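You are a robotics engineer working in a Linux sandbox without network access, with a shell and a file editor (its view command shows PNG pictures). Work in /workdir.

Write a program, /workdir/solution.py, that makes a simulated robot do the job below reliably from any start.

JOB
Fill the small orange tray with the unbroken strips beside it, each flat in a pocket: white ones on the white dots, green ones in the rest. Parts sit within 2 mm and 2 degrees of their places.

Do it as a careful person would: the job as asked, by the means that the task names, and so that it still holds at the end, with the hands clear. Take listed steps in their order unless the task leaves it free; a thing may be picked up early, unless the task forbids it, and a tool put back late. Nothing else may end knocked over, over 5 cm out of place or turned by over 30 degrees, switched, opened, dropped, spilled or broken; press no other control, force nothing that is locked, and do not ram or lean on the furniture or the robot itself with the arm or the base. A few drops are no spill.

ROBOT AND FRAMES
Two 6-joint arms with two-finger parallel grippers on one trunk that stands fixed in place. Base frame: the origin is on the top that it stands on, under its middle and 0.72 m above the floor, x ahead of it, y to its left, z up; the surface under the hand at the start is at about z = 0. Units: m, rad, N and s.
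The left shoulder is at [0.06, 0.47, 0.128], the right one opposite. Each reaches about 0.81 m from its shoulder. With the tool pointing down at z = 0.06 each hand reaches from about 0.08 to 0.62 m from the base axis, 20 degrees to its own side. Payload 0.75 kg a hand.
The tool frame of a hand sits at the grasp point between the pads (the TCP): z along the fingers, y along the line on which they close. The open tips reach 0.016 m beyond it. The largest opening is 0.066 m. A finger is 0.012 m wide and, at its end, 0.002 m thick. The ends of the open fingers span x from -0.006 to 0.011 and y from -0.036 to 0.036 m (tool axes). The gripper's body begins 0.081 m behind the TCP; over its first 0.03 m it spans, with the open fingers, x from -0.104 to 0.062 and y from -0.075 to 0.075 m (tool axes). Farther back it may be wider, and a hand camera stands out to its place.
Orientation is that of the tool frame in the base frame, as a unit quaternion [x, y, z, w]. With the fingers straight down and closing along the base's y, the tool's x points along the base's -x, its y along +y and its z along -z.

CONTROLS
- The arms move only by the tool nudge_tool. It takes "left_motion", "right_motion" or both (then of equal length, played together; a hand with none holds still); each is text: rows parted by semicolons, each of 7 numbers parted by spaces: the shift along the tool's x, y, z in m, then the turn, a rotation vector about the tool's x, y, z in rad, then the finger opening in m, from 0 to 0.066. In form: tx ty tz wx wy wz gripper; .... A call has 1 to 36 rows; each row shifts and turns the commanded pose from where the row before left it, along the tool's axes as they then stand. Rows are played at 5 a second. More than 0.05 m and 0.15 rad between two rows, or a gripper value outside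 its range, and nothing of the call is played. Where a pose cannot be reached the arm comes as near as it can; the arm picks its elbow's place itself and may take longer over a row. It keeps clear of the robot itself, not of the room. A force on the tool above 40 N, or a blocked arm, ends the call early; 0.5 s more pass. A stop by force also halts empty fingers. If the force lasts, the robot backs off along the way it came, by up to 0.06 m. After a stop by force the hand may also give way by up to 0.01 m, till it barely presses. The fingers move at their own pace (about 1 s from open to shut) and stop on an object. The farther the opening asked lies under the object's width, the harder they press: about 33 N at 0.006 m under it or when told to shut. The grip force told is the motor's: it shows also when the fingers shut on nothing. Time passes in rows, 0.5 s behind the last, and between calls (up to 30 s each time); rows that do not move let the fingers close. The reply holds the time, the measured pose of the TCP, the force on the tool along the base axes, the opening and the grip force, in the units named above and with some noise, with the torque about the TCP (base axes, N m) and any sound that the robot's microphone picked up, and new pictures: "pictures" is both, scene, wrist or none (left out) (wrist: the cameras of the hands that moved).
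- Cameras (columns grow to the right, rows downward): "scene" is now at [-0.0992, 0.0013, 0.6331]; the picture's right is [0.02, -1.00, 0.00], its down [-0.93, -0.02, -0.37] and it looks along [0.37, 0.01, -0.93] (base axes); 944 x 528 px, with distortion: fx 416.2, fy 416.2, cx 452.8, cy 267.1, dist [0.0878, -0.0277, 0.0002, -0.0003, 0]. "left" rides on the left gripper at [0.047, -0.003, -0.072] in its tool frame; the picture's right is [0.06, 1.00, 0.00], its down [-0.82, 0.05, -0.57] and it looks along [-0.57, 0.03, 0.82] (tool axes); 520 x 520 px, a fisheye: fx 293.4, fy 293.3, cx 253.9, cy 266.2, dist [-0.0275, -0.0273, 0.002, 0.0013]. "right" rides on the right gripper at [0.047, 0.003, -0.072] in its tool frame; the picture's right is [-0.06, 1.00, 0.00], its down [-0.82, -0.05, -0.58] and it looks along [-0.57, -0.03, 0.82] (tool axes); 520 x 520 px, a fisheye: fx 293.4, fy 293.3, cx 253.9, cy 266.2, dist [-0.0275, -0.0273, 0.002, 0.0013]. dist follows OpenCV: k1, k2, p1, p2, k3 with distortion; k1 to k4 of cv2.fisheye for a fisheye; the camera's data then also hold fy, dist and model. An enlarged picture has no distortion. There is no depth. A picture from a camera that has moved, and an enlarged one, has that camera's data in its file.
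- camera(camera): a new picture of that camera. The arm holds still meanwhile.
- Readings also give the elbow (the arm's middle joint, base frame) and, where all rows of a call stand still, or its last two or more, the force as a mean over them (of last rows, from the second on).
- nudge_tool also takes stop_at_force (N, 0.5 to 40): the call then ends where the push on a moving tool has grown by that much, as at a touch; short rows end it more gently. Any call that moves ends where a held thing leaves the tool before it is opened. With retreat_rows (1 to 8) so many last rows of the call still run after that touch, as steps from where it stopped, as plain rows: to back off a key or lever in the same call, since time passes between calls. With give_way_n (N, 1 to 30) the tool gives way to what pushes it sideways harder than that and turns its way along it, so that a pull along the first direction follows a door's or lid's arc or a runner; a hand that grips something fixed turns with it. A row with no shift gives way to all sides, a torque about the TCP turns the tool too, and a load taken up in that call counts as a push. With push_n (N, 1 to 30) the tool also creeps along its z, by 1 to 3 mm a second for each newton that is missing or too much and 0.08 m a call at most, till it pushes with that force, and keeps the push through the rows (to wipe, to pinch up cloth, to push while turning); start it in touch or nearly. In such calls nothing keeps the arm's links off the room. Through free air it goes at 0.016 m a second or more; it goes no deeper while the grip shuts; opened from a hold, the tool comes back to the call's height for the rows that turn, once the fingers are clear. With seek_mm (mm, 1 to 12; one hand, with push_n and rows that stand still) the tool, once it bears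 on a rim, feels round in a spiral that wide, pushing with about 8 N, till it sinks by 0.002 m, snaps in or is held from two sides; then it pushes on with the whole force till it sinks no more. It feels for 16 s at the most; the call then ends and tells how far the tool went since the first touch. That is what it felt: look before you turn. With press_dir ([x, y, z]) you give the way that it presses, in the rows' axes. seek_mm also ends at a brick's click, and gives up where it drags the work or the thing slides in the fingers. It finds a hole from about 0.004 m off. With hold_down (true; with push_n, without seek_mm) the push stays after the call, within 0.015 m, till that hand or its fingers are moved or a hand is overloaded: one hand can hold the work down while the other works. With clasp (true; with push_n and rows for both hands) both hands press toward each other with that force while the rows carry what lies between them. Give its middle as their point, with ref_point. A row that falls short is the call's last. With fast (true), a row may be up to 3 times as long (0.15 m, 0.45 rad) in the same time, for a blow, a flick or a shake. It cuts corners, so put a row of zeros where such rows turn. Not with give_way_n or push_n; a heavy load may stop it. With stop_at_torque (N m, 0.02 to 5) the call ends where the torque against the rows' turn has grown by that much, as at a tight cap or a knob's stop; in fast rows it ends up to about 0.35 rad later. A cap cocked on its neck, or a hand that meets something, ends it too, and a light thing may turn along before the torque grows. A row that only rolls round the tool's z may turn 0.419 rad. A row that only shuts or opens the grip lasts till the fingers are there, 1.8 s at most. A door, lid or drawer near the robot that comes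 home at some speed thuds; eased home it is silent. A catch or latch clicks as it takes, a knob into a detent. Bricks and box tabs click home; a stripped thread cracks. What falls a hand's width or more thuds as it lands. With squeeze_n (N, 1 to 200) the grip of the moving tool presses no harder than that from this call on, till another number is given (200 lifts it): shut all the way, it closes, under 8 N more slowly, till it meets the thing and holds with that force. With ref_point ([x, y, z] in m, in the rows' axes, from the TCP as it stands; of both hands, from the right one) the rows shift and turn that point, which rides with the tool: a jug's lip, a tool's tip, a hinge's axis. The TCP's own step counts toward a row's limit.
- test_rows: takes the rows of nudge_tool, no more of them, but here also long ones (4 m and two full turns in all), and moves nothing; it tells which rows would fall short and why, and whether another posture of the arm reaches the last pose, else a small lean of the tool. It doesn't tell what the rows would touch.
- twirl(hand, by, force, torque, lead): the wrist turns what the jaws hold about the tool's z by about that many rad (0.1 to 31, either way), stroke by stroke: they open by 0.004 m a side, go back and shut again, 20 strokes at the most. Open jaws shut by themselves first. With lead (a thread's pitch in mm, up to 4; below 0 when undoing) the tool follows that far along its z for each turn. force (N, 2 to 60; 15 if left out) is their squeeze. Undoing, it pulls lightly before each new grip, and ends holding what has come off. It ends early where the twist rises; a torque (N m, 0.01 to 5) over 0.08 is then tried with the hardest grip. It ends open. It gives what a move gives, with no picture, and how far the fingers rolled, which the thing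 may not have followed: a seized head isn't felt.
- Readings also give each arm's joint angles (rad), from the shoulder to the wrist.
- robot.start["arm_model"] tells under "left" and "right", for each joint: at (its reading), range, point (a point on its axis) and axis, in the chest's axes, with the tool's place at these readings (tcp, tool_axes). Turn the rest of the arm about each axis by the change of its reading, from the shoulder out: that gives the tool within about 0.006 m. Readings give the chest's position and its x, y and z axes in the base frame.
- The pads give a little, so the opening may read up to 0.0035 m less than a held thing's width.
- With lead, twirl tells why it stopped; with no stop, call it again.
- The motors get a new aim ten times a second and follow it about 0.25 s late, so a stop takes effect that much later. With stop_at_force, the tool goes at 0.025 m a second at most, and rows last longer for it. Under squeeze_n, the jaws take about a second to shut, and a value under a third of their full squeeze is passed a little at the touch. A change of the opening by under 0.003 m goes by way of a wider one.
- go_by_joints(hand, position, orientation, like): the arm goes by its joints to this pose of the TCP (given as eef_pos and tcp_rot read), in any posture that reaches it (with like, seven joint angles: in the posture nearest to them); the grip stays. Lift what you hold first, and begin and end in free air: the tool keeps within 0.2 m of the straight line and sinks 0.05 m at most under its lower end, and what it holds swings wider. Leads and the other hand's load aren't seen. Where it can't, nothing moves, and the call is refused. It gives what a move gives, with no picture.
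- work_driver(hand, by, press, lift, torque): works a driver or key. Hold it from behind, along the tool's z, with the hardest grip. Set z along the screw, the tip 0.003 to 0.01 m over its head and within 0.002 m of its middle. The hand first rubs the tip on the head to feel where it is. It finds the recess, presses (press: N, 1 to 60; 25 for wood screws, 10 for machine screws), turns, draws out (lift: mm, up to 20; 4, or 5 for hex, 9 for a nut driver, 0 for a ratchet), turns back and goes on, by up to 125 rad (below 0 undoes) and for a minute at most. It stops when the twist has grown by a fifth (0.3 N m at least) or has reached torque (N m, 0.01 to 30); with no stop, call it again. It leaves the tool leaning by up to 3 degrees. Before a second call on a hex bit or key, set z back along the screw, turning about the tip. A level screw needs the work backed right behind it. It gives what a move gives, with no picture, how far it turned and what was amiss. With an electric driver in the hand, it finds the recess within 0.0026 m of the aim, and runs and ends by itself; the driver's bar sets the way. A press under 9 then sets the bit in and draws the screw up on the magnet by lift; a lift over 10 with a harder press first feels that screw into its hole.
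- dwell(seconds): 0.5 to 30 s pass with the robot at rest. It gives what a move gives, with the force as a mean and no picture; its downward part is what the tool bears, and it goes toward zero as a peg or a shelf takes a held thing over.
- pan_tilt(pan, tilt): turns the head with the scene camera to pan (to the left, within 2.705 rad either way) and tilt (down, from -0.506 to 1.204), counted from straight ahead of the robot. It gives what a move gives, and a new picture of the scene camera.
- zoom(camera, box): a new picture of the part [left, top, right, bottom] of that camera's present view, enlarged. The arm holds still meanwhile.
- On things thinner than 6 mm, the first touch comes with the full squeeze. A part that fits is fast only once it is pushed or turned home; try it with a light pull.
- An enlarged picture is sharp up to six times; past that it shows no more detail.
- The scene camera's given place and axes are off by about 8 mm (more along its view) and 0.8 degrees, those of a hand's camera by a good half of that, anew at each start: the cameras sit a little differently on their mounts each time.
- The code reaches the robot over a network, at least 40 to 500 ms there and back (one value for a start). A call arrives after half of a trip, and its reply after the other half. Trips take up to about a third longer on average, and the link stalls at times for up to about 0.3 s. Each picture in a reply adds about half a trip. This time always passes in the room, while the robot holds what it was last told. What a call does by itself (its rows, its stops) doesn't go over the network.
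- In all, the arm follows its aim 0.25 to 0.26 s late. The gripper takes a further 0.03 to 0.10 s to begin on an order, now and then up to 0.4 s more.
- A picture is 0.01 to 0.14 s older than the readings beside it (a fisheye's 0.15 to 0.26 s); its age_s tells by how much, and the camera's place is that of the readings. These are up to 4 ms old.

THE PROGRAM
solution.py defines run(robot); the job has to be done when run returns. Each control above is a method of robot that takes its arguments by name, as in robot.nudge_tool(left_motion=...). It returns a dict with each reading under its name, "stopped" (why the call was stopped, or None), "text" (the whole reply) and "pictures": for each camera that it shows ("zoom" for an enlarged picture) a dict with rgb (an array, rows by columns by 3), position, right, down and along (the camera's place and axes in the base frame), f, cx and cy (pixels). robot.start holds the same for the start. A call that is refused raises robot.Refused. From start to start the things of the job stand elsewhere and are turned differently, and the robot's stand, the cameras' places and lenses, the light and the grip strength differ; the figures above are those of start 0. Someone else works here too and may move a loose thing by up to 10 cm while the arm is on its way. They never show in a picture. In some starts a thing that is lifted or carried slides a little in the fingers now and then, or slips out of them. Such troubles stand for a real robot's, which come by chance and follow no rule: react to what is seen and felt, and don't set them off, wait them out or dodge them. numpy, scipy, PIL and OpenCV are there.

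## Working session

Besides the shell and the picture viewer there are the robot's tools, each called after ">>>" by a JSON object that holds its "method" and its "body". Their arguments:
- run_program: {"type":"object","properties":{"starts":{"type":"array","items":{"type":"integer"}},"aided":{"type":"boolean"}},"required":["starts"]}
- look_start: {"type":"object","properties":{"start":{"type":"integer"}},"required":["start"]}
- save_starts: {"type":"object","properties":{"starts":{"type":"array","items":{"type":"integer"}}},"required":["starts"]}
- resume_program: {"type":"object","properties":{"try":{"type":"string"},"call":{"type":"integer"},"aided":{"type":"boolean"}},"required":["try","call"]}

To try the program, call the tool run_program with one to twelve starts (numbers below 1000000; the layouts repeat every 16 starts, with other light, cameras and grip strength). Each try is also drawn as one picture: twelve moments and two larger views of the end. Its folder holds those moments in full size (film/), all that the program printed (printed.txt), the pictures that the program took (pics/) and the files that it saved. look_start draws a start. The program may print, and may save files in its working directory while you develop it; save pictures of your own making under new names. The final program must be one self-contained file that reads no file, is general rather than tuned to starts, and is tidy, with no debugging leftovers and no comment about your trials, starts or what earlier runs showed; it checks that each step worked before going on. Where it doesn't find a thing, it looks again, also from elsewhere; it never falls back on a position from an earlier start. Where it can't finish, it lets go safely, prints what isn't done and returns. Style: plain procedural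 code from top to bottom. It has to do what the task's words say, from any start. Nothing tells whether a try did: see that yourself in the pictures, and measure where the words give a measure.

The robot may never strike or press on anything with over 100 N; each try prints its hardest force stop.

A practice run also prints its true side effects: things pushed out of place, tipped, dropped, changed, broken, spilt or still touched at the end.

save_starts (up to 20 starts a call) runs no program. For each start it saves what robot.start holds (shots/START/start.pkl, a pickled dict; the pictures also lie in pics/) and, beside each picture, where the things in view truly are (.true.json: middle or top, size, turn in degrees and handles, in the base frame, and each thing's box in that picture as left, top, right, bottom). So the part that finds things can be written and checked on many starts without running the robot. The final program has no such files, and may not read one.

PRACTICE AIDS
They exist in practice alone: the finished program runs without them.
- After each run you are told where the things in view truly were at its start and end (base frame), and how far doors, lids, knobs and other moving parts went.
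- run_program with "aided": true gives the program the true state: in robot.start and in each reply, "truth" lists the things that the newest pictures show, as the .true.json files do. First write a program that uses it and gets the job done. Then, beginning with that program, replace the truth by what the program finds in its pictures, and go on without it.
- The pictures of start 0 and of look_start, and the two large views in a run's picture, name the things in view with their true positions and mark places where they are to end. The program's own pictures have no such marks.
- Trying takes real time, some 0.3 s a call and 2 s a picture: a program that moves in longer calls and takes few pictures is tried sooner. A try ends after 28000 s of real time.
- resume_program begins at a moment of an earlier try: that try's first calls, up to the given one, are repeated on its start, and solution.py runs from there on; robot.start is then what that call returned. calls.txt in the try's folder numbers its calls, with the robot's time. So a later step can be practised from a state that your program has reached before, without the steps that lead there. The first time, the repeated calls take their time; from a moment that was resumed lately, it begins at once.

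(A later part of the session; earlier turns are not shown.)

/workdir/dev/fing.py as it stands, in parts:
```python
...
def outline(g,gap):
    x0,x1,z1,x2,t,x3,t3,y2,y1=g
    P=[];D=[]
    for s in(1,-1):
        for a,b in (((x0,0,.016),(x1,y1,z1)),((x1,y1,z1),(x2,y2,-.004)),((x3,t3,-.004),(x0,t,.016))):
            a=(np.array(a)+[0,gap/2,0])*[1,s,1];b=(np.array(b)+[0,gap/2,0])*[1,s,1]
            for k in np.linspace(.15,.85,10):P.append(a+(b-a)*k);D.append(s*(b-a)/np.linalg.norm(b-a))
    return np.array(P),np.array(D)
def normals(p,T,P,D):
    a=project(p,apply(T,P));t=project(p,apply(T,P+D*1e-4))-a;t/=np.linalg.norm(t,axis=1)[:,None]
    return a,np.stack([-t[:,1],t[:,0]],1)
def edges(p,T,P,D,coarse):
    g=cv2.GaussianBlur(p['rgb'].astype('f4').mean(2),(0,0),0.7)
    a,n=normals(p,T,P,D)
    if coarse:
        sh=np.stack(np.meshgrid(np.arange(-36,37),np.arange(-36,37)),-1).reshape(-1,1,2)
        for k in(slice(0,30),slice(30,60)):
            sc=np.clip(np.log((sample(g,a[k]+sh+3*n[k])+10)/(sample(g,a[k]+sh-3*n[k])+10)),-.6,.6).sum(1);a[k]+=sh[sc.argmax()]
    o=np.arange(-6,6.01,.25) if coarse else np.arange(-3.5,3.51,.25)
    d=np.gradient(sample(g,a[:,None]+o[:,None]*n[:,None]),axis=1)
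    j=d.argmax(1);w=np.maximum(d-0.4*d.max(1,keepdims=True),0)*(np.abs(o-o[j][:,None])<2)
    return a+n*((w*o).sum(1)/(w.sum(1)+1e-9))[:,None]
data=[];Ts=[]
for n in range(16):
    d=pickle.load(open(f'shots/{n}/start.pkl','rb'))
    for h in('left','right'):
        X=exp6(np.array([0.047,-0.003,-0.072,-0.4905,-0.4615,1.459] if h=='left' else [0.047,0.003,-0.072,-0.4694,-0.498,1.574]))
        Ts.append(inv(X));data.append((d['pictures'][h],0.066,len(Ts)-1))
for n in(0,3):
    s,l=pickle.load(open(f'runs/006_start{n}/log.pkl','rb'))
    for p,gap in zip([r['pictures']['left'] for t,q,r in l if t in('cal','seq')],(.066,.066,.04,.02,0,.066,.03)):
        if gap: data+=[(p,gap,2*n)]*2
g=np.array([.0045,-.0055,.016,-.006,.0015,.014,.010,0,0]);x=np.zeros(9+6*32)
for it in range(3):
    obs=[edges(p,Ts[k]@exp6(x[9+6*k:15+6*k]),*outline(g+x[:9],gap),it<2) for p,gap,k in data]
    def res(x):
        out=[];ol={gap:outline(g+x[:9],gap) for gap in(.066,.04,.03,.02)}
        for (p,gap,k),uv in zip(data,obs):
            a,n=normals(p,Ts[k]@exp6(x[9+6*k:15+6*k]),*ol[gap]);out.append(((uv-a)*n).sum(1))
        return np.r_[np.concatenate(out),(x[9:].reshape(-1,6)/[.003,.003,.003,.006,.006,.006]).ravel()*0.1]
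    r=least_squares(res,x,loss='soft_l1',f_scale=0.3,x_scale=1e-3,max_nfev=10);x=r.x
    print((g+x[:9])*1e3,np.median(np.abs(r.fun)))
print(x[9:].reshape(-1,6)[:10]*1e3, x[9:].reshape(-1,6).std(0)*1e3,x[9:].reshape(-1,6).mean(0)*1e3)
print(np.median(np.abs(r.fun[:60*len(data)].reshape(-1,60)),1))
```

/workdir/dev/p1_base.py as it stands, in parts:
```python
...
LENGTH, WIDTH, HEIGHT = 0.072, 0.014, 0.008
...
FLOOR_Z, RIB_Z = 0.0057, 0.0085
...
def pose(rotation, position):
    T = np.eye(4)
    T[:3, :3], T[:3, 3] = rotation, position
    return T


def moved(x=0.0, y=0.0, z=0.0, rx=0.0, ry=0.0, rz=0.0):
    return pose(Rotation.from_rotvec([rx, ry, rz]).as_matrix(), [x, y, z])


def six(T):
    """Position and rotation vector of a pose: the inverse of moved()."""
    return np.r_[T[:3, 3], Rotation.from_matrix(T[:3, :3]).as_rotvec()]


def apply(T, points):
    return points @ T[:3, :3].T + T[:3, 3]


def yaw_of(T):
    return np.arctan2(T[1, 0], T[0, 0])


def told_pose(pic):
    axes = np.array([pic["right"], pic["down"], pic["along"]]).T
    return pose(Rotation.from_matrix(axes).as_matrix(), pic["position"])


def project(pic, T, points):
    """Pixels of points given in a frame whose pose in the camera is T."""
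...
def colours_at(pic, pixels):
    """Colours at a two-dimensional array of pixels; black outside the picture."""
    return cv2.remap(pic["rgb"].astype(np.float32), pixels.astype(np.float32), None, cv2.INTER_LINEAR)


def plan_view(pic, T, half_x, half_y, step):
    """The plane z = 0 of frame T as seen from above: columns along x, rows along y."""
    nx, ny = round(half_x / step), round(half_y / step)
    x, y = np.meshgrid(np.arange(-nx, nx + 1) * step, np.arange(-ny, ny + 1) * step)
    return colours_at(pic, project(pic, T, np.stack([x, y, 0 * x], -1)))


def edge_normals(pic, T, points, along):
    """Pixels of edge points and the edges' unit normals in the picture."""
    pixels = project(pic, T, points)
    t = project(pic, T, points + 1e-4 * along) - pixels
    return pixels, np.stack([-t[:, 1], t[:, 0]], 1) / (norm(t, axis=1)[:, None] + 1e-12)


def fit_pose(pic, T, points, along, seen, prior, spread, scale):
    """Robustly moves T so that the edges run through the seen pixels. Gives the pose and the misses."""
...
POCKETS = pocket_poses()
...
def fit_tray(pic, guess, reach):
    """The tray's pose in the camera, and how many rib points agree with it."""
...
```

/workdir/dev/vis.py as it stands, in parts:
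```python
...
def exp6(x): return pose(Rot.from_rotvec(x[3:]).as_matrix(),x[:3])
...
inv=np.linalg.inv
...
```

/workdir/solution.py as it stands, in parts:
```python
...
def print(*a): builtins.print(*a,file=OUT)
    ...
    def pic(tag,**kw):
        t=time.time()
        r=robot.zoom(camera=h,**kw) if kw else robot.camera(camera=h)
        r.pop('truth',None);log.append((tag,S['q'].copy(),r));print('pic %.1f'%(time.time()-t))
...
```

View /workdir/dev/v.png

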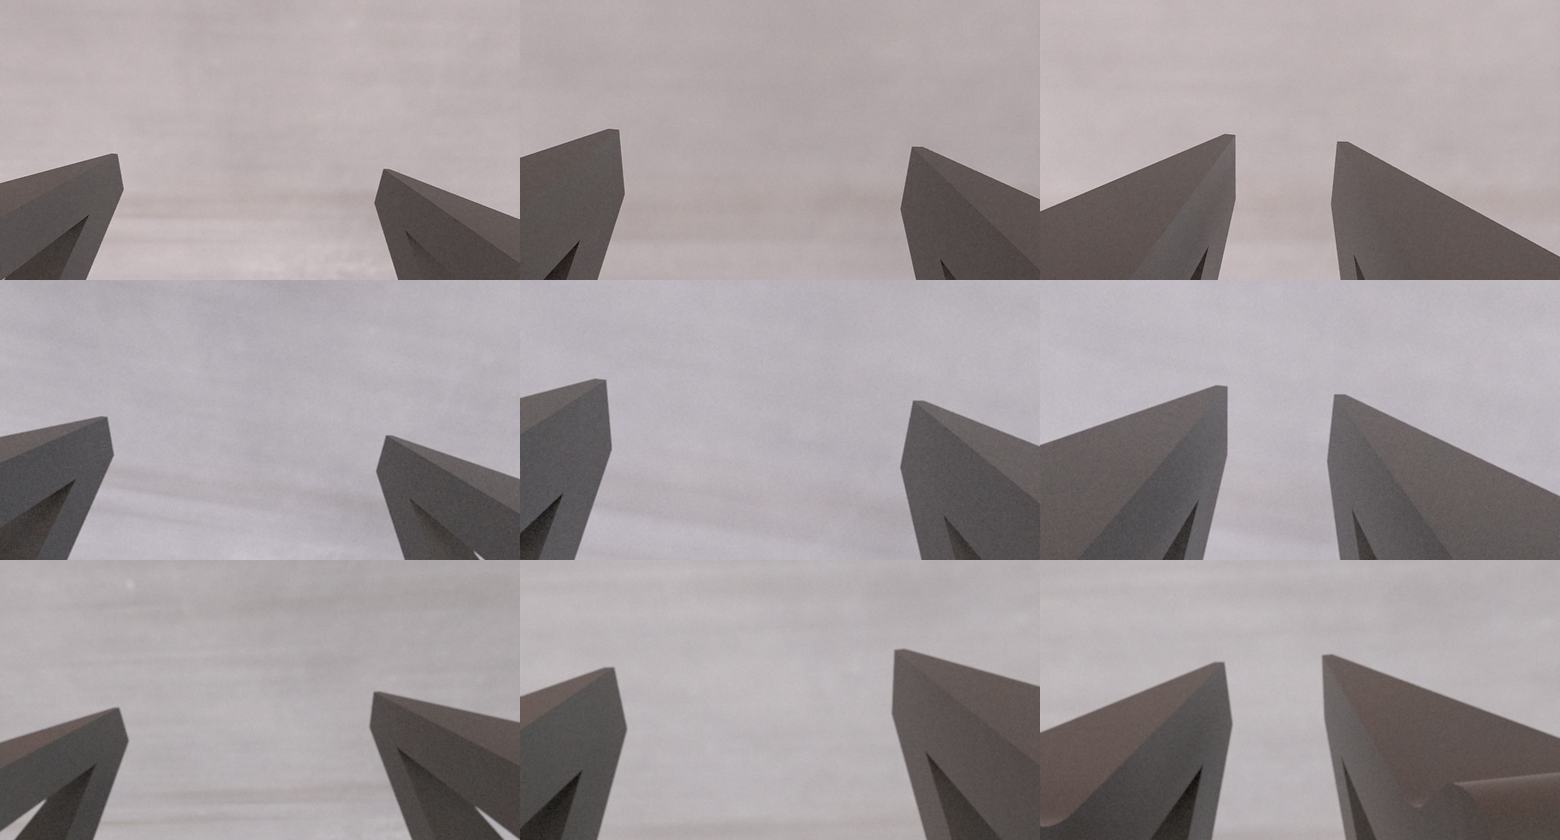

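```bash
cd /workdir; python3 - <<'EOF'
s=open('dev/fing.py').read()
s=s.replace("x0,x1,z1,x2,t,x3,t3,y2,y1=g","x0,x1,z1,x2,t,x3,t3,y2,y1,y0=g").replace("(x0,0,.016)","(x0,y0,.016)")
s=s[:s.index("data=[];Ts=[]")]+'''
data=[];Ts=[]
for n in(3,4,5,8):
    s,l=pickle.load(open(f'runs/007_start{n}/log.pkl','rb'));h='left' if s['head pan, tilt'][0]>0.1 else 'right'
    X=exp6(np.array([0.0474,-0.0028,-0.0722,-0.4905,-0.4615,1.459] if h=='left' else [0.0477,0.0028,-0.0713,-0.4694,-0.498,1.574]))
    Ts.append(inv(X))
    for p,gap in zip([r['pictures']['zoom'] for t,q,r in l if t=='fingz'],(.066,.04,.014)): data.append((p,gap,len(Ts)-1))
g=np.array([.007,-.003,.016,-.008,.0015,.012,.010,0,0,0]);x=np.zeros(10+6*4)
for it in range(4):
    obs=[edges(p,Ts[k]@exp6(x[10+6*k:16+6*k]),*outline(g+x[:10],gap),it<2) for p,gap,k in data]
    def res(x):
        out=[];ol={gap:outline(g+x[:10],gap) for gap in(.066,.04,.014)}
        for (p,gap,k),uv in zip(data,obs):
            a,n=normals(p,Ts[k]@exp6(x[10+6*k:16+6*k]),*ol[gap]);out.append(((uv-a)*n).sum(1))
        return np.r_[np.concatenate(out),(x[10:].reshape(-1,6)/[.003,.003,.003,.006,.006,.006]).ravel()*0.1,(g+x[:10]-.0075)[0]*1e3]
    r=least_squares(res,x,loss='soft_l1',f_scale=0.3,x_scale=1e-3,max_nfev=200);x=r.x
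    print((g+x[:10])*1e3,np.median(np.abs(r.fun)))
print(x[10:].reshape(-1,6)*1e3)
print(np.median(np.abs(r.fun[:60*len(data)].reshape(-1,60)),1))
print(r.fun[:60*len(data)].reshape(-1,6,10).mean(2))
print(r.fun[:60*len(data)].reshape(-1,6,10).mean(0))
'''
s=s.replace("np.arange(-36,37),np.arange(-36,37)","np.arange(-60,61,2),np.arange(-60,61,2)")
open('dev/fing3.py','w').write(s)
EOF
python3 dev/fing3.py
```

```text
[ 7.51 -2.31 16.06 -9.    1.84 11.67 10.26  1.64 -0.11 -0.08] 0.13546083429327793
[ 7.51 -2.24 15.82 -9.39  1.84 11.68 10.34  1.87 -0.14 -0.05] 0.14104175192772095
[ 7.51 -2.25 15.82 -9.41  1.85 11.64 10.38  1.87 -0.14 -0.06] 0.13303545769538455
[ 7.51 -2.25 15.82 -9.41  1.85 11.63 10.38  1.87 -0.14 -0.06] 0.1341185455945567
[[ -1.98  -1.7   -0.34  -4.63  -0.05  -1.52]
 [  1.45  -3.02   7.41 -10.02   0.93  -7.69]
 [  2.89  -2.57  -2.33   4.3    1.11  11.61]
 [  3.43   1.3   -9.24  -4.23  -1.54   1.9 ]]
[0.1  0.19 0.19 0.07 0.11 0.17 0.07 0.16 0.21 0.11 0.25 0.21]
[[ 0.04 -0.07  0.16 -0.14  0.1   0.1 ]
 [ 0.06 -0.15 -0.24 -0.05  0.31  0.57]
 [ 0.18 -0.2  -0.68 -0.07  0.14  0.22]
 [ 0.02  0.1   0.02 -0.06 -0.23  0.01]
 [-0.04  0.15  0.16  0.16 -0.04  0.3 ]
 [-0.13 -0.03  0.16  0.03 -0.31 -0.47]
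 [ 0.   -0.08  0.1  -0.14  0.11  0.02]
 [ 0.07 -0.1  -0.18 -0.03  0.28  0.39]
 [ 0.12 -0.2  -0.62 -0.08  0.07  0.31]
 [-0.06  0.18  0.15 -0.04 -0.2   0.05]
 [-0.12  0.24  0.03  0.14 -0.03 -0.01]
 [-0.05  0.11  0.24  0.12 -0.29 -0.7 ]]
[[ 0.01  0.01  0.02  0.02  0.01  0.    0.01  0.01  0.01 -0.02]
 [-0.05 -0.01 -0.01 -0.02  0.01 -0.    0.01 -0.    0.02  0.01]
 [-0.27  0.04 -0.3   0.14 -0.04 -0.04 -0.03 -0.02 -0.04 -0.01]
 [-0.01 -0.   -0.04 -0.02 -0.04  0.   -0.03  0.   -0.01  0.01]
 [ 0.02  0.01 -0.01 -0.    0.01 -0.02 -0.01 -0.03 -0.02 -0.01]
 [ 0.18  0.45  0.42  0.01 -0.07 -0.08 -0.05 -0.07 -0.07 -0.07]]
```

```bash
cd /workdir
cat > dev/p2_see.py <<'EOF'


# ---------------------------------------------------------------- the fingers

def finger_corners(side, gap):
    """The outline of a finger's end in the tool frame: outer edge, tip, far edge."""
    corners = np.array([[0.01163, 0.01038, -0.004], [0.0075, 0.00185, 0.016], [0.0075, -0.00006, 0.016],
                        [-0.00225, -0.00014, 0.01582], [-0.00941, 0.00187, -0.004]])
    return (corners + [0, gap / 2, 0]) * [1, side, 1]


def fit_fingers(pic, guess, gap):
    """The tool's pose in its camera, from the dark fingers against the table, and the share of edge points that agree."""
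    light = np.log(cv2.GaussianBlur(pic["rgb"].mean(2).astype(np.float32), (0, 0), 0.7) + 40)
    points, along = [], []
    for side in (1, -1):
        corners = finger_corners(side, gap)
        for a, b in corners[[[0, 1], [2, 3], [3, 4]]]:
            points += list(np.linspace(a, b, 16)[3:-3])
            along += [side * (b - a) / norm(b - a)] * 10
    points, along = np.array(points), np.array(along)

    def light_at(pixels):
        return cv2.remap(light, pixels.astype(np.float32), None, cv2.INTER_LINEAR)

    seen, normals = edge_normals(pic, guess, points, along)
    shifts = np.mgrid[-60:61, -60:61].reshape(2, -1).T[:, None]
    for finger in (slice(0, 30), slice(30, 60)):
        spots = seen[finger] + shifts
        contrast = light_at(spots + 3 * normals[finger]) - light_at(spots - 3 * normals[finger])
        seen[finger] += shifts[np.minimum(contrast, 0.5).sum(1).argmax()]
    T = guess
    offsets = np.arange(-4, 4.1, 0.25)
    for scale in (2.0, 0.5, 0.3):
        T, miss = fit_pose(pic, T, points, along, seen, guess, [0.02, 0.02, 0.02, 0.01, 0.01, 0.01], scale)
        pixels, normals = edge_normals(pic, T, points, along)
        slope = np.gradient(np.exp(light_at(pixels[:, None] + offsets[:, None] * normals[:, None])), axis=1)
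        seen = pixels + normals * peak_places(slope, offsets, 2.0)[:, None]
    return T, np.mean(miss < 0.5)


def peak_places(slope, offsets, width):
    """Where each row of slopes peaks, to a fraction of a step."""
    near = np.abs(offsets - offsets[slope.argmax(1)][:, None]) < width
    weight = (np.maximum(slope - 0.5 * slope.max(1, keepdims=True), 0) + 1e-9) * near
    return (weight * offsets).sum(1) / weight.sum(1)


def finger_mask(pic, tool_in_camera, gap):
    """The pixels that the fingers hide, with a small margin."""
    mask = np.zeros(pic["rgb"].shape[:2], np.uint8)
    for side in (1, -1):
        c = finger_corners(side, gap)
        outline = np.vstack([np.linspace(3 * c[0] - 2 * c[1], c[1], 9), c[2], np.linspace(c[3], 3 * c[4] - 2 * c[3], 9)])
        cv2.fillPoly(mask, [np.round(project(pic, tool_in_camera, outline)).astype(np.int32)], 1)
    return cv2.dilate(mask, np.ones((5, 5)))


# ---------------------------------------------------------------- the strips

def strip_masks(view, step):
    """Where a plan view shows white and where green marble, judged against the grey of the table."""
    view = cv2.GaussianBlur(view, (0, 0), 0.7)
    low, high = view.min(2), view.max(2)
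    grey = np.median(view[(low > 60) & (high < 1.3 * low)], axis=0)
    red, green, blue = np.moveaxis(view / grey, -1, 0)
    size = int(0.06 / step) | 1
    table = cv2.medianBlur(np.clip(100 * green, 75, 125).astype(np.uint8), size) / 100
    return {"white": (green > 1.3 * table) & (blue > 0.85 * red) & (green > 0.95 * red) & (green < 1.14 * red),
            "green": (green > 1.14 * red + 0.04) & (green > 1.03 * blue) & (green > 0.4)}


def find_strips(pic, T, half_x, half_y):
    """Pieces of marble whose tops lie in the plane z = 0 of frame T, with their poses in that frame."""
    step = 0.001
    view = plan_view(pic, T, half_x, half_y, step)
    dark = view.max(2) < 0.5 * np.median(view.max(2))
    pieces = []
    for colour, mask in strip_masks(view, step).items():
        mask = cv2.morphologyEx(mask.astype(np.uint8), cv2.MORPH_CLOSE, np.ones((3, 3)))
        mask = cv2.morphologyEx(mask, cv2.MORPH_OPEN, cv2.getStructuringElement(cv2.MORPH_ELLIPSE, (5, 5)))
        for outline in cv2.findContours(mask, cv2.RETR_EXTERNAL, cv2.CHAIN_APPROX_NONE)[0]:
            middle, (length, width), angle = cv2.minAreaRect(outline)
            if width > length:
                length, width, angle = width, length, angle - 90
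            if length < 30 or width < 5:
                continue
            place = moved(middle[0] * step - half_x, middle[1] * step - half_y, rz=np.radians(angle))
            beyond = np.round(middle + np.outer([-1, 1], place[:2, 0]) * (length / 2 + 8)).astype(int)
            beyond = np.clip(beyond, 0, np.array(dark.shape[::-1]) - 1)
            pieces.append({"colour": colour, "pose": place, "length": (length + 1) * step, "width": (width + 1) * step,
                           "hidden": dark[beyond[:, 1], beyond[:, 0]]})
    return pieces


def strip_outline():
    """Points round a strip's top face, with the edges' directions."""
    points, along = [], []
    for side in (1, -1):
        for x in np.linspace(-0.475, 0.475, 48) * LENGTH:
            points.append([x, side * WIDTH / 2, 0])
            along.append([-side, 0, 0])
        for y in np.linspace(-0.4, 0.4, 14) * WIDTH:
            points.append([side * LENGTH / 2, y, 0])
            along.append([0, side, 0])
    return np.array(points), np.array(along, float)


def fit_strip(pic, guess, colour, spread, reach=8):
    """The pose of a strip's top face in the camera, and the share of agreeing points on its sides and on each end."""
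    points, along = strip_outline()
    mix = np.array([-1.0, 1.0, 0.0] if colour == "green" else [0.0, 0.3, 0.7])
    T = guess
    for span, scale in ((reach, 3.0), (4, 1.0), (2.5, 0.4)):
        offsets = np.arange(-span, span + 0.1, 0.25)
        pixels, normals = edge_normals(pic, T, points, along)
        level = colours_at(pic, pixels[:, None] + offsets[:, None] * normals[:, None]) @ mix
        slope = -gaussian_filter1d(level, 2, axis=1, order=1)
        seen = pixels + normals * peak_places(slope, offsets, 1.6)[:, None]
        cells = np.clip(np.round(seen).astype(int), 0, len(pic["fingers"]) - 1)
        good = (slope.max(1) > 1) & (pic["fingers"][cells[:, 1], cells[:, 0]] == 0)
        T, miss = fit_pose(pic, T, points[good], along[good], seen[good], guess, spread, scale)
    good[good] = miss < 0.7
    pic["debug"] = (seen, good)
    return T, np.array([good[along[:, 1] == way].mean() for way in (0, 1, -1)])
EOF
cat > dev/t_scene.py <<'EOF'
import pickle,json
exec(open('dev/p1_base.py').read()+open('dev/p2_see.py').read())
np.set_printoptions(precision=1,suppress=True,linewidth=200)
for n in range(16):
    d=pickle.load(open(f'shots/{n}/start.pkl','rb'));p=d['pictures']['scene']
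    F=moved(0.2,0,0.008)
    ps=find_strips(p,inv(told_pose(p))@F,0.3,0.44)
    ok=[x for x in ps if 0.064<x['length']<0.082 and x['width']<0.023]
    print(n,len(ok),'L %.0f-%.0f W %.0f-%.0f'%tuple(f(x[k] for x in ok)*1e3 for k in('length','width') for f in(min,max)),[(x['colour'][0],*np.round((F@x['pose'])[:2,3]*100).astype(int).tolist(),round(x['length']*1e3),round(x['width']*1e3),int(x['hidden'].sum())) for x in ps if not any(x is y for y in ok) or x['hidden'].any()])
for n in(3,4,5,8):
    s,l=pickle.load(open(f'runs/007_start{n}/log.pkl','rb'));h='left' if s['head pan, tilt'][0]>0.1 else 'right'
    X=moved(*([0.0474,-0.0028,-0.0722,-0.4905,-0.4615,1.459] if h=='left' else [0.0477,0.0028,-0.0713,-0.4694,-0.498,1.574]))
    for p,gap in zip([r['pictures'][h] for t,q,r in l if t=='fing']+[s['pictures'][h]],(.066,.04,.014,.066)):
        T,k=fit_fingers(p,inv(X),gap);print(n,gap,six(X@T)*1e3,round(k,2))
EOF
python3 dev/t_scene.py
```

```text
0 13 L 73-75 W 15-18 [('w', 0, 31, 52, 16, 0), ('g', 28, 19, 33, 10, 0), ('g', 10, -15, 54, 16, 0)]
1 12 L 69-74 W 14-17 [('w', 1, 30, 51, 16, 0), ('g', 10, 32, 69, 14, 1), ('g', 11, -16, 50, 14, 0)]
2 13 L 71-75 W 14-17 [('w', 7, 33, 63, 16, 1), ('w', 0, 31, 52, 16, 0), ('g', 11, -16, 46, 13, 0)]
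3 15 L 71-75 W 15-18 [('w', 7, 34, 75, 16, 1), ('w', 2, 32, 52, 16, 0), ('g', 12, -15, 53, 15, 0)]
4 14 L 68-72 W 14-17 [('w', 8, 32, 68, 16, 1), ('w', 3, 29, 49, 15, 0), ('g', 13, -15, 51, 14, 0)]
5 14 L 70-73 W 14-16 [('w', 2, 31, 51, 16, 0), ('g', 12, -14, 52, 15, 0)]
6 14 L 70-73 W 15-17 [('w', 1, 32, 52, 15, 0), ('w', 48, -7, 45, 18, 0), ('g', 25, 29, 38, 12, 0), ('g', 11, -14, 53, 15, 0)]
7 14 L 71-74 W 15-17 [('w', 1, 32, 51, 16, 0), ('g', 12, 34, 73, 17, 1), ('g', 13, 19, 51, 16, 0), ('g', 11, -14, 53, 14, 0)]
8 15 L 71-75 W 15-18 [('w', 2, 30, 51, 16, 0), ('g', 13, -15, 54, 15, 0)]
9 14 L 71-75 W 15-18 [('w', 8, 33, 62, 16, 1), ('w', 2, 30, 52, 16, 0), ('g', 12, -15, 54, 16, 0)]
10 15 L 66-73 W 15-17 [('w', 3, 31, 51, 15, 0), ('g', 12, -15, 53, 15, 0)]
11 15 L 71-75 W 14-18 [('w', 1, 32, 51, 16, 0), ('w', -8, -39, 38, 19, 0), ('g', 12, -14, 53, 15, 0)]
12 14 L 70-75 W 15-18 [('w', 8, 34, 59, 16, 1), ('w', 0, 31, 52, 16, 0), ('g', 11, -16, 54, 16, 0)]
13 14 L 71-76 W 14-17 [('w', 8, 35, 74, 16, 1), ('w', 0, 33, 52, 16, 0), ('g', 23, 23, 47, 14, 0), ('g', 11, -14, 54, 15, 0)]
14 14 L 70-74 W 14-17 [('w', 2, 32, 50, 15, 0), ('g', 32, -1, 57, 12, 0), ('g', 12, -14, 53, 14, 0)]
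15 15 L 72-75 W 15-17 [('w', 1, 32, 52, 16, 0), ('g', 12, -14, 55, 15, 0)]
3 0.066 [-1.9 -1.7 -0.3  0.3  2.9  0.7] 1.0
3 0.04 [-1.8 -1.8 -0.4  1.3  2.7  2.8] 1.0
3 0.014 [-1.7 -1.9 -0.7 -3.2 -0.  -2.2] 1.0
3 0.066 [-1.9 -1.7 -0.3  0.4  3.6  0.9] 0.98
4 0.066 [  1.6  -3.2   7.4 -10.6   3.5  -8.1] 1.0
4 0.04 [  1.7  -3.2   7.2 -11.    1.   -8.3] 1.0
4 0.014 [ 1.9 -3.1  6.6 -3.2  0.9 -3.8] 1.0
4 0.066 [ 1.6 -3.2  7.3 -9.8  3.9 -7.5] 1.0
5 0.066 [ 3.  -2.7 -2.3  5.5  5.5 11.1] 1.0
5 0.04 [ 3.  -2.8 -2.4  3.3  3.2 10.1] 1.0
5 0.014 [ 3.2 -2.8 -2.8  0.9 -0.6  8. ] 1.0
5 0.066 [ 3.  -2.7 -2.3  5.4  4.5 11. ] 1.0
8 0.066 [ 3.6  1.1 -9.2 -8.1  1.  -0.5] 1.0
8 0.04 [ 3.6  1.1 -9.3 -9.6  1.8 -2.5] 1.0
8 0.014 [  3.9   1.2 -10.   -2.3  -3.3   2.1] 1.0
8 0.066 [ 3.6  1.  -9.3 -8.5  0.9 -0.8] 1.0
```

```bash
cd /workdir; sed -i 's/(green > 1.14 \* red + 0.04) & (green > 1.03 \* blue) & (green > 0.4)/(green > red + 0.09) \& (green > 0.98 * blue) \& (green > 0.4)/' dev/p2_see.py; python3 dev/t_scene.py | head -16
cat > dev/p3_move.py <<'EOF'


# ---------------------------------------------------------------- moving an arm

DOWN = moved(ry=np.pi)                                      # a tool that points down, in a level frame
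TIP = moved(0.0026, 0.0, 0.016)                             # the middle of the fingers' ends, in the tool frame
FRICTION = np.array([7.0, 14.0, 11.0, 3.0, 5.5, 6.0]) / 1000   # how far each joint trails its command, rad


def new_arm(start, hand):
    model, used = start["arm_model"][hand], [0, 1, 3, 4, 5, 6]
    chest = np.array(start["chest position"])
    arm = {"hand": hand, "side": 1 if hand == "left" else -1, "at": np.array(model["at"])[used],
           "points": np.array(model["point"])[used] + chest, "axes": np.array(model["axis"])[used],
           "home": pose(Rotation.from_matrix(np.array(model["tool_axes"]).T).as_matrix(), model["tcp"] + chest),
           "offset": np.zeros(6), "opening": 0.066}
    arm["read"] = arm["command"] = arm["at"]
    return arm


def forward(arm, joints):
    """The tool's pose and Jacobian at these joint angles."""
    T, axes, points = np.eye(4), [], []
    turns = Rotation.from_rotvec(arm["axes"] * (joints - arm["at"])[:, None]).as_matrix()
    for axis, point, turn in zip(arm["axes"], arm["points"], turns):
        axes.append(T[:3, :3] @ axis)
        points.append(apply(T, point))
        T = T @ pose(turn, point - turn @ point)
    T = T @ arm["home"]
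    return T, np.vstack([np.cross(axes, T[:3, 3] - points).T, np.transpose(axes)])


def inverse(arm, T, joints=None):
    """Joint angles that put the tool at T, near the given ones or else with the elbow up."""
    if joints is None:
        way = T[:2, 3] - arm["points"][0, :2]
        bearing = np.arctan2(way[1], way[0])
        roll = (yaw_of(T @ DOWN) - bearing + np.pi) % (2 * np.pi) - np.pi
        joints = np.array([-arm["side"] * bearing, 0.1, 2.0, 0.0, 1.04, arm["side"] * roll])
    for _ in range(30):
        now, J = forward(arm, joints)
        miss = np.r_[T[:3, 3] - now[:3, 3], six(T @ inv(now))[3:]]
        step = np.linalg.solve(J.T @ J + 1e-7 * np.eye(6), J.T @ miss)
        joints = joints + step / max(1.0, np.abs(step).max() / 0.3)
        if np.abs(step).max() < 1e-6:
            break
    return joints


def sag(joints):
    """How far the arm's weight pulls each joint past its command."""
    upper, fore = np.sin(joints[1] + 0.197), np.sin(joints[1] + joints[2])
    return np.array([0.0, 0.019 * upper + 0.0105 * fore, 0.0105 * fore, 0.0, 0.0, 0.0])


def tool_pose(arm):
    """Where the tool is, by its readings and the measured offsets of its joints."""
    return forward(arm, arm["read"] + arm["offset"])[0]


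def read_pose(arm, reply):
    return pose(Rotation.from_quat(reply[arm["hand"] + "_tcp_rot"]).as_matrix(), reply[arm["hand"] + "_eef_pos"])


def note_reply(arm, reply):
    arm["read"] = inverse(arm, read_pose(arm, reply), np.delete(reply[arm["hand"] + "_joint angles"], 2))
    arm["gap"] = reply[arm["hand"] + "_finger_gap"]


def rows_through(arm, commands):
    """The rows that lead from the present command through these joint commands."""
    poses = [forward(arm, joints)[0] for joints in [arm["command"]] + list(commands)]
    rows = [np.r_[six(inv(a) @ b), arm["opening"]] for a, b in zip(poses, poses[1:])]
    return {arm["hand"] + "_motion": "; ".join(" ".join(f"{value:.7f}" for value in row) for row in rows)}


def play(robot, arm, commands, **options):
    """Plays joint commands, one a row. Gives False if the robot ended the move early or fell short."""
    for first in range(0, len(commands), 36):
        part = commands[first:first + 36]
        reply = robot.nudge_tool(**rows_through(arm, part), **options)
        note_reply(arm, reply)
        arm["command"] = part[-1]
        if reply["stopped"] or "out of reach" in reply["text"]:
            arm["command"] = arm["read"] - sag(arm["read"])
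            arm["adrift"] = True
            return False
    return True


def jump(robot, arm, T):
    """Goes through free air to a pose, which also fixes the command that later rows start from."""
    joints = inverse(arm, T)
    reply = robot.go_by_joints(hand=arm["hand"], position=T[:3, 3].tolist(), like=np.insert(joints, 2, 0).tolist(),
                               orientation=Rotation.from_matrix(T[:3, :3]).as_quat().tolist())
    note_reply(arm, reply)
    arm["command"], arm["adrift"] = joints, False


def straight_way(arm, begin, end, pace):
    """Joint angles, one set a row, that take the tool along a straight line between two postures."""
    a, b = forward(arm, begin)[0], forward(arm, end)[0]
    turn = arm["side"] * ((end[5] - end[0]) - (begin[5] - begin[0]))
    rest = six(inv(moved(rz=turn) @ a) @ b)[3:]
    count = int(np.ceil(max(norm(b[:3, 3] - a[:3, 3]) / pace, (abs(turn) + norm(rest)) / 0.12, 1)))
    way = [begin]
    for share in np.arange(1, count + 1) / count:
        T = moved(rz=share * turn) @ a @ moved(0, 0, 0, *(share * rest))
        T[:3, 3] = a[:3, 3] + share * (b[:3, 3] - a[:3, 3])
        way.append(inverse(arm, T, way[-1]))
    return way[1:]


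def commands_along(arm, legs):
    """Commands for straight legs of (pose, step a row), each joint led by what friction holds it back."""
    way = [arm["read"] + arm["offset"]]
    for T, pace in legs:
        way += straight_way(arm, way[-1], inverse(arm, T), pace)
    commands, lead = [], np.zeros(6)
    for before, joints in zip(way, way[1:]):
        lead = np.clip(lead + np.clip((joints - before) / 0.002, -1, 1), -1, 1)
        commands.append(joints - arm["offset"] - sag(joints) + lead * FRICTION)
    return commands + [commands[-1], commands[-1] - lead * FRICTION / 2]


def travel(robot, arm, *legs):
    return play(robot, arm, commands_along(arm, legs))


def set_opening(robot, arm, opening, **options):
    arm["opening"] = opening
    return play(robot, arm, [arm["command"]], **options)


def inch(robot, arm, goal, joints=(1, 3, 4, 5), tolerance=(0.0003, 0.0003, 0.0005, 0.004), tries=8):
    """Brings the fingertips to the goal's place and yaw by small steps of a few joints, while friction holds the rest."""
    joints = list(joints)
    lead = np.zeros(6)
    for attempt in range(tries + 1):
        now, J = forward(arm, arm["read"] + arm["offset"])
        miss = np.r_[(goal @ TIP - now @ TIP)[:3, 3], six(goal @ inv(now))[5]]
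        log("   inch", miss * 1e3, (arm["command"] + sag(arm["read"]) - arm["read"]) * 1e3)
        if np.all(np.abs(miss) < tolerance) or attempt == tries:
            return
        J[:3] += np.cross(J[3:].T, now[:3, :3] @ TIP[:3, 3]).T
        need = np.zeros(6)
        need[joints] = np.linalg.solve(J[[0, 1, 2, 5]][:, joints], miss)
        matters = np.abs(J[[0, 1, 2, 5]] * need / np.array(tolerance)[:, None]).max(0) > 0.7
        way = np.sign(need) * matters
        lead = np.where(way * lead > 0, lead + 0.25 * way, 0.75 * way)
        play(robot, arm, [arm["read"] - sag(arm["read"]) + need + lead * FRICTION] * 2)
EOF
cat > dev/p0_dev.py <<'EOF'


import pickle as _pk, time as _tm
_OUT = open('out.txt', 'w', buffering=1)
_LOG = open('log.pkl', 'wb')
np.set_printoptions(precision=1, suppress=True, linewidth=200)
_N = [0, 0.0]
def log(*a): print(f'[{_N[0]} {_N[1]:.0f}s]', *a, file=_OUT)
def keep(tag, **kw): _pk.dump((tag, _N[0], kw), _LOG); _LOG.flush()
class Spy:
    def __init__(s, r): s.r = r; s.start = r.start; s.Refused = r.Refused
    def __getattr__(s, name):
        def call(**kw):
            reply = getattr(s.r, name)(**kw)
            _N[0] += 1; _N[1] = reply.get('time_s', _N[1]); s.last = reply
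            odd = [l for l in reply['text'].split('\n') if not l.startswith(('left_', 'right_', 'time_s', 'chest', 'head', 'taken', 'every row')) and 'joints allow' not in l and 'of its own' not in l]
            if odd or reply['stopped']: log('  REPLY', name, reply['stopped'], odd)
            return reply
        return call
EOF
cat > dev/x1.py <<'EOF'


def look(robot, arm):
    pic = robot.camera(camera=arm["hand"])["pictures"][arm["hand"]]
    pic["fingers"] = finger_mask(pic, inv(arm["eye"]), arm["gap"])
    pic["pose"] = tool_pose(arm) @ arm["eye"]
    return pic

def zoom_on(robot, pic, points):
    pixels = project(pic, inv(told_pose(pic)), points)
    size = pic["rgb"].shape[1::-1]
    box = np.r_[np.clip(pixels.min(0), 0, size), np.clip(pixels.max(0), 0, size)]
    return robot.zoom(camera="scene", box=[int(v) for v in box])["pictures"]["zoom"]

SQUARE = np.array([[1, 1, 0], [1, -1, 0], [-1, -1, 0], [-1, 1, 0.]])
def level(T, z=None):
    return moved(T[0, 3], T[1, 3], T[2, 3] if z is None else z, rz=yaw_of(T))

def run(robot):
    robot = Spy(robot)
    arms = [new_arm(robot.start, hand) for hand in ("left", "right")]
    for arm in arms:
        arm["park"] = moved(0.30, arm["side"] * 0.46, 0.2) @ DOWN
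        jump(robot, arm, arm["park"])
    wide = robot.pan_tilt(pan=0, tilt=1.2)["pictures"]["scene"]
    tray = moved(0.165, 0.005, rz=0.0175)
    pic = zoom_on(robot, wide, apply(tray, SQUARE * 0.13))
    T, n = fit_tray(pic, inv(told_pose(pic)) @ tray, 0.03)
    camera = level(told_pose(pic) @ T, 0) @ inv(T)
    camera[:2, 3] = pic["position"][:2]
    tray = camera @ T
    log("tray", n, six(tray) * 1e3)
    keep("tray", pic=pic, T=T)
    F = moved(0.2, 0, HEIGHT)
    pic = zoom_on(robot, wide, apply(F, SQUARE * [0.28, 0.44, 0]))
    keep("scene", pic=pic, camera=camera)
    strips = [s for s in find_strips(pic, inv(camera) @ F, 0.28, 0.44) if 0.064 < s["length"] < 0.082]
    log(len(strips))
    for s in strips: s["pose"] = F @ s["pose"]
    for arm in arms:
        hand, side = arm["hand"], arm["side"]
        station = lambda yaw, z=0.06: moved(0.22, side * 0.2, z, rz=yaw) @ DOWN
        jump(robot, arm, station(-side * 0.8, 0.13))
        reply = robot.nudge_tool(**rows_through(arm, [arm["command"]]), pictures="wrist")
        pic = reply["pictures"][hand]
        T, k = fit_fingers(pic, inv(told_pose(pic)) @ read_pose(arm, reply), reply[hand + "_finger_gap"])
        arm["eye"] = inv(T)
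        log("fingers", k, six(arm["eye"]) * 1e3)
        for z in (0.11, 0.06):
            travel(robot, arm, (tray @ moved(0.02, 0, z, rz=-side * 0.785) @ DOWN, 0.03))
            pic = look(robot, arm)
            T, n = fit_tray(pic, inv(pic["pose"]) @ tray, 0.035)
            arm["offset"] = inverse(arm, tray @ inv(T) @ inv(arm["eye"])) - arm["read"]
            log("offset", n, arm["offset"] * 1e3)
        mine = sorted([s for s in strips if s["pose"][1, 3] * side > 0], key=lambda s: norm(s["pose"][:2, 3] - [0.2, side * 0.2]))
        for colour, along, pocket in (("green", 0.0, 7 + side * 5), ("white", 0.027, 6 + side * 5)):
            s = [x for x in mine if x["colour"] == colour][0]
            S = min([s["pose"], s["pose"] @ moved(rz=np.pi)], key=lambda T: abs(inverse(arm, T @ DOWN)[5]))
            grip = moved(along, 0, -0.004) @ DOWN @ inv(TIP)
            arm["opening"] = 0.03
            travel(robot, arm, (moved(z=0.05) @ S @ grip, 0.035), (moved(z=0.028) @ S @ grip, 0.012))
            for h in (0.0, None):
                pic = look(robot, arm)
                if h is not None:
                    c = min(find_strips(pic, inv(pic["pose"]) @ S, 0.08, 0.06), key=lambda c: norm(c["pose"][:2, 3]))
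                    log("coarse", c["colour"], c["length"], c["width"], six(c["pose"]) * 1e3)
                    S = S @ c["pose"] @ moved(rz=0 if c["pose"][0, 0] > 0 else np.pi)
                T, k = fit_strip(pic, inv(pic["pose"]) @ S, colour, [0.005, 0.005, 0.005, 0.02, 0.02, 0.05])
                keep("strip", pic=pic, guess=inv(pic["pose"]) @ S, colour=colour, T=T, eye=arm["eye"])
                S = pic["pose"] @ T
                log("strip", k * 100, six(S)[:3] * 1e3, S[2, :2] * 1e3, "tip", six(inv(S) @ tool_pose(arm) @ TIP @ DOWN) * 1e3)
                if h is not None:
                    travel(robot, arm, (moved(z=0.012) @ S @ grip, 0.008), (moved(z=0.001) @ S @ grip, 0.004))
                    inch(robot, arm, S @ grip)
            set_opening(robot, arm, 0.006)
            log("gap", arm["gap"], robot.last[hand + "_finger_force"])
            travel(robot, arm, (moved(z=0.04) @ S @ grip, 0.012))
            pic = look(robot, arm)
            T, k = fit_strip(pic, inv(arm["eye"]) @ inv(grip), colour, [0.005, 0.001, 0.003, 0.02, 0.03, 0.02])
            keep("held", pic=pic, guess=inv(arm["eye"]) @ inv(grip), colour=colour, T=T, eye=arm["eye"])
            grip = inv(arm["eye"] @ T)
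            log("held", arm["gap"], k * 100, six(grip @ TIP @ DOWN) * 1e3)
            P = tray @ POCKETS[pocket] @ moved(z=HEIGHT)
            travel(robot, arm, (moved(z=0.035) @ P @ grip, 0.035), (moved(z=0.012) @ P @ grip, 0.008))
            seen = tray
            for h in (0.003, 0.002, -0.004, None):
                pic = look(robot, arm)
                Tt, n = fit_tray(pic, inv(pic["pose"]) @ seen, 0.012)
                T, k = fit_strip(pic, inv(arm["eye"]) @ inv(grip), colour, [0.005, 0.001, 0.003, 0.02, 0.03, 0.02])
                keep("over", pic=pic, guess=inv(arm["eye"]) @ inv(grip), colour=colour, T=T, Tt=Tt, eye=arm["eye"])
                grip = inv(arm["eye"] @ T)
                seen = pic["pose"] @ Tt
                P = seen @ POCKETS[pocket] @ moved(z=HEIGHT)
                log("over", n, k * 100, "grip", six(grip @ TIP @ DOWN) * 1e3, "rel", six(inv(P) @ pic["pose"] @ T) * 1e3)
                if h is None: break
                if h != 0.002: travel(robot, arm, (P @ moved(z=h) @ grip, 0.003))
                if h > 0: inch(robot, arm, P @ moved(z=h) @ grip)
            set_opening(robot, arm, 0.02)
            travel(robot, arm, (moved(z=0.02) @ tool_pose(arm), 0.006))
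            pic = look(robot, arm)
            Tt, n = fit_tray(pic, inv(pic["pose"]) @ seen, 0.012)
            guess = Tt @ POCKETS[pocket] @ moved(z=HEIGHT + FLOOR_Z - RIB_Z)
            T, k = fit_strip(pic, guess, colour, [0.005, 0.005, 0.003, 0.2, 0.05, 0.05])
            keep("laid", pic=pic, guess=guess, colour=colour, T=T, Tt=Tt, eye=arm["eye"])
            log("laid", n, k * 100, six(inv(guess) @ T) * 1e3)
            travel(robot, arm, (moved(z=0.02) @ tool_pose(arm), 0.02))
        travel(robot, arm, (arm["park"], 0.035))
    keep("tray", pic=zoom_on(robot, wide, apply(tray, SQUARE * 0.13)))
EOF
cat dev/p1_base.py dev/p0_dev.py dev/p2_see.py dev/p3_move.py dev/x1.py > solution.py; python3 -c "
exec(open('solution.py').read().replace('out.txt','/tmp/o').replace('log.pkl','/tmp/l'))
import pickle
s=pickle.load(open('shots/3/start.pkl','rb'))
for h in('left','right'):
  a=new_arm(s,h);print(inverse(a,a['home'])*1e3,a['at']*1e3)
  c=commands_along(a,[(moved(.2,.1*a['side'],.05,rz=1.0)@DOWN,0.035)]);r=np.array([[float(v) for v in x.split()] for x in list(rows_through(a,c).values())[0].split(';')]);print(norm(r[:,:3],axis=1).max(),norm(r[:,3:6],axis=1).max(),len(r))
"
```

```text
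0 15 L 73-76 W 15-20 [('w', 0, 31, 52, 16, 0), ('g', 16, 21, 56, 12, 0), ('g', 10, -16, 56, 17, 0), ('g', 1, -21, 47, 14, 0)]
1 16 L 69-74 W 13-19 [('w', 1, 30, 51, 16, 0), ('g', 10, 33, 72, 16, 1), ('g', 11, -16, 54, 17, 0), ('g', -3, -22, 33, 13, 0), ('g', 9, -25, 47, 13, 0)]
2 19 L 71-76 W 14-19 [('w', 7, 33, 63, 16, 1), ('w', 0, 31, 52, 16, 0), ('g', 42, 32, 61, 17, 0), ('g', 49, 21, 33, 18, 0), ('g', 10, -16, 55, 16, 0)]
3 16 L 73-78 W 15-21 [('w', 7, 34, 75, 16, 1), ('w', 2, 32, 52, 16, 0), ('g', 44, 34, 50, 17, 0), ('g', 12, -15, 56, 17, 0)]
4 16 L 66-73 W 12-19 [('w', 8, 32, 68, 16, 1), ('w', 3, 29, 49, 15, 0), ('g', 13, -15, 54, 17, 0)]
5 15 L 71-76 W 15-20 [('w', 2, 31, 51, 16, 0), ('g', 12, -14, 55, 17, 0)]
6 15 L 71-75 W 15-19 [('w', 1, 32, 52, 15, 0), ('w', 48, -7, 45, 18, 0), ('g', 11, -14, 55, 17, 0)]
7 16 L 67-76 W 11-18 [('w', 1, 32, 51, 16, 0), ('g', 12, 34, 75, 18, 1), ('g', 11, -14, 55, 17, 0)]
8 15 L 71-77 W 15-20 [('w', 2, 30, 51, 16, 0), ('g', 47, 39, 55, 15, 0), ('g', 44, 33, 64, 17, 0), ('g', 13, -15, 57, 18, 0)]
9 16 L 73-76 W 16-20 [('w', 8, 33, 62, 16, 1), ('w', 2, 30, 52, 16, 0), ('g', 47, 39, 74, 19, 1), ('g', 12, -15, 56, 18, 0)]
10 15 L 71-76 W 15-19 [('w', 3, 31, 51, 15, 0), ('g', 12, -15, 54, 17, 0)]
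11 15 L 73-77 W 16-20 [('w', 1, 32, 51, 16, 0), ('w', -8, -39, 38, 19, 0), ('g', 12, -14, 55, 17, 0)]
12 15 L 65-76 W 15-19 [('w', 8, 34, 59, 16, 1), ('w', 0, 31, 52, 16, 0), ('g', 43, 34, 35, 19, 0), ('g', 11, -16, 56, 18, 0)]
13 15 L 73-77 W 15-19 [('w', 8, 35, 74, 16, 1), ('w', 0, 33, 52, 16, 0), ('g', 11, -14, 56, 17, 0)]
14 15 L 70-75 W 14-18 [('w', 2, 32, 50, 15, 0), ('g', 46, 41, 54, 15, 0), ('g', 44, 34, 62, 15, 0), ('g', 46, 24, 62, 16, 0), ('g', 12, -14, 55, 16, 0)]
15 15 L 73-77 W 16-19 [('w', 1, 32, 52, 16, 0), ('g', 12, -15, 56, 17, 0)]
[1119.1  693.2  598.     1.1 1874.1 1111.1] [1119.1  693.2  597.9    1.1 1874.1 1111.1]
0.022877397165324553 0.11943241026563936 11
[ 176.6  131.1 1399.1   -1.2 1632.6  174.4] [ 176.6  131.1 1399.1   -1.2 1632.6  174.4]
0.03542816723583087 0.09686909564443141 15
```

```bash
cd /workdir; sed -i 's/(green > red + 0.09) & (green > 0.98 \* blue) & (green > 0.4)/(green > red + 0.12) \& (green > blue) \& (green > 0.4) \& (red < 1.2)/' dev/p2_see.py; cat dev/p1_base.py dev/p0_dev.py dev/p2_see.py dev/p3_move.py dev/x1.py > solution.py
```

```text
(no output)
```

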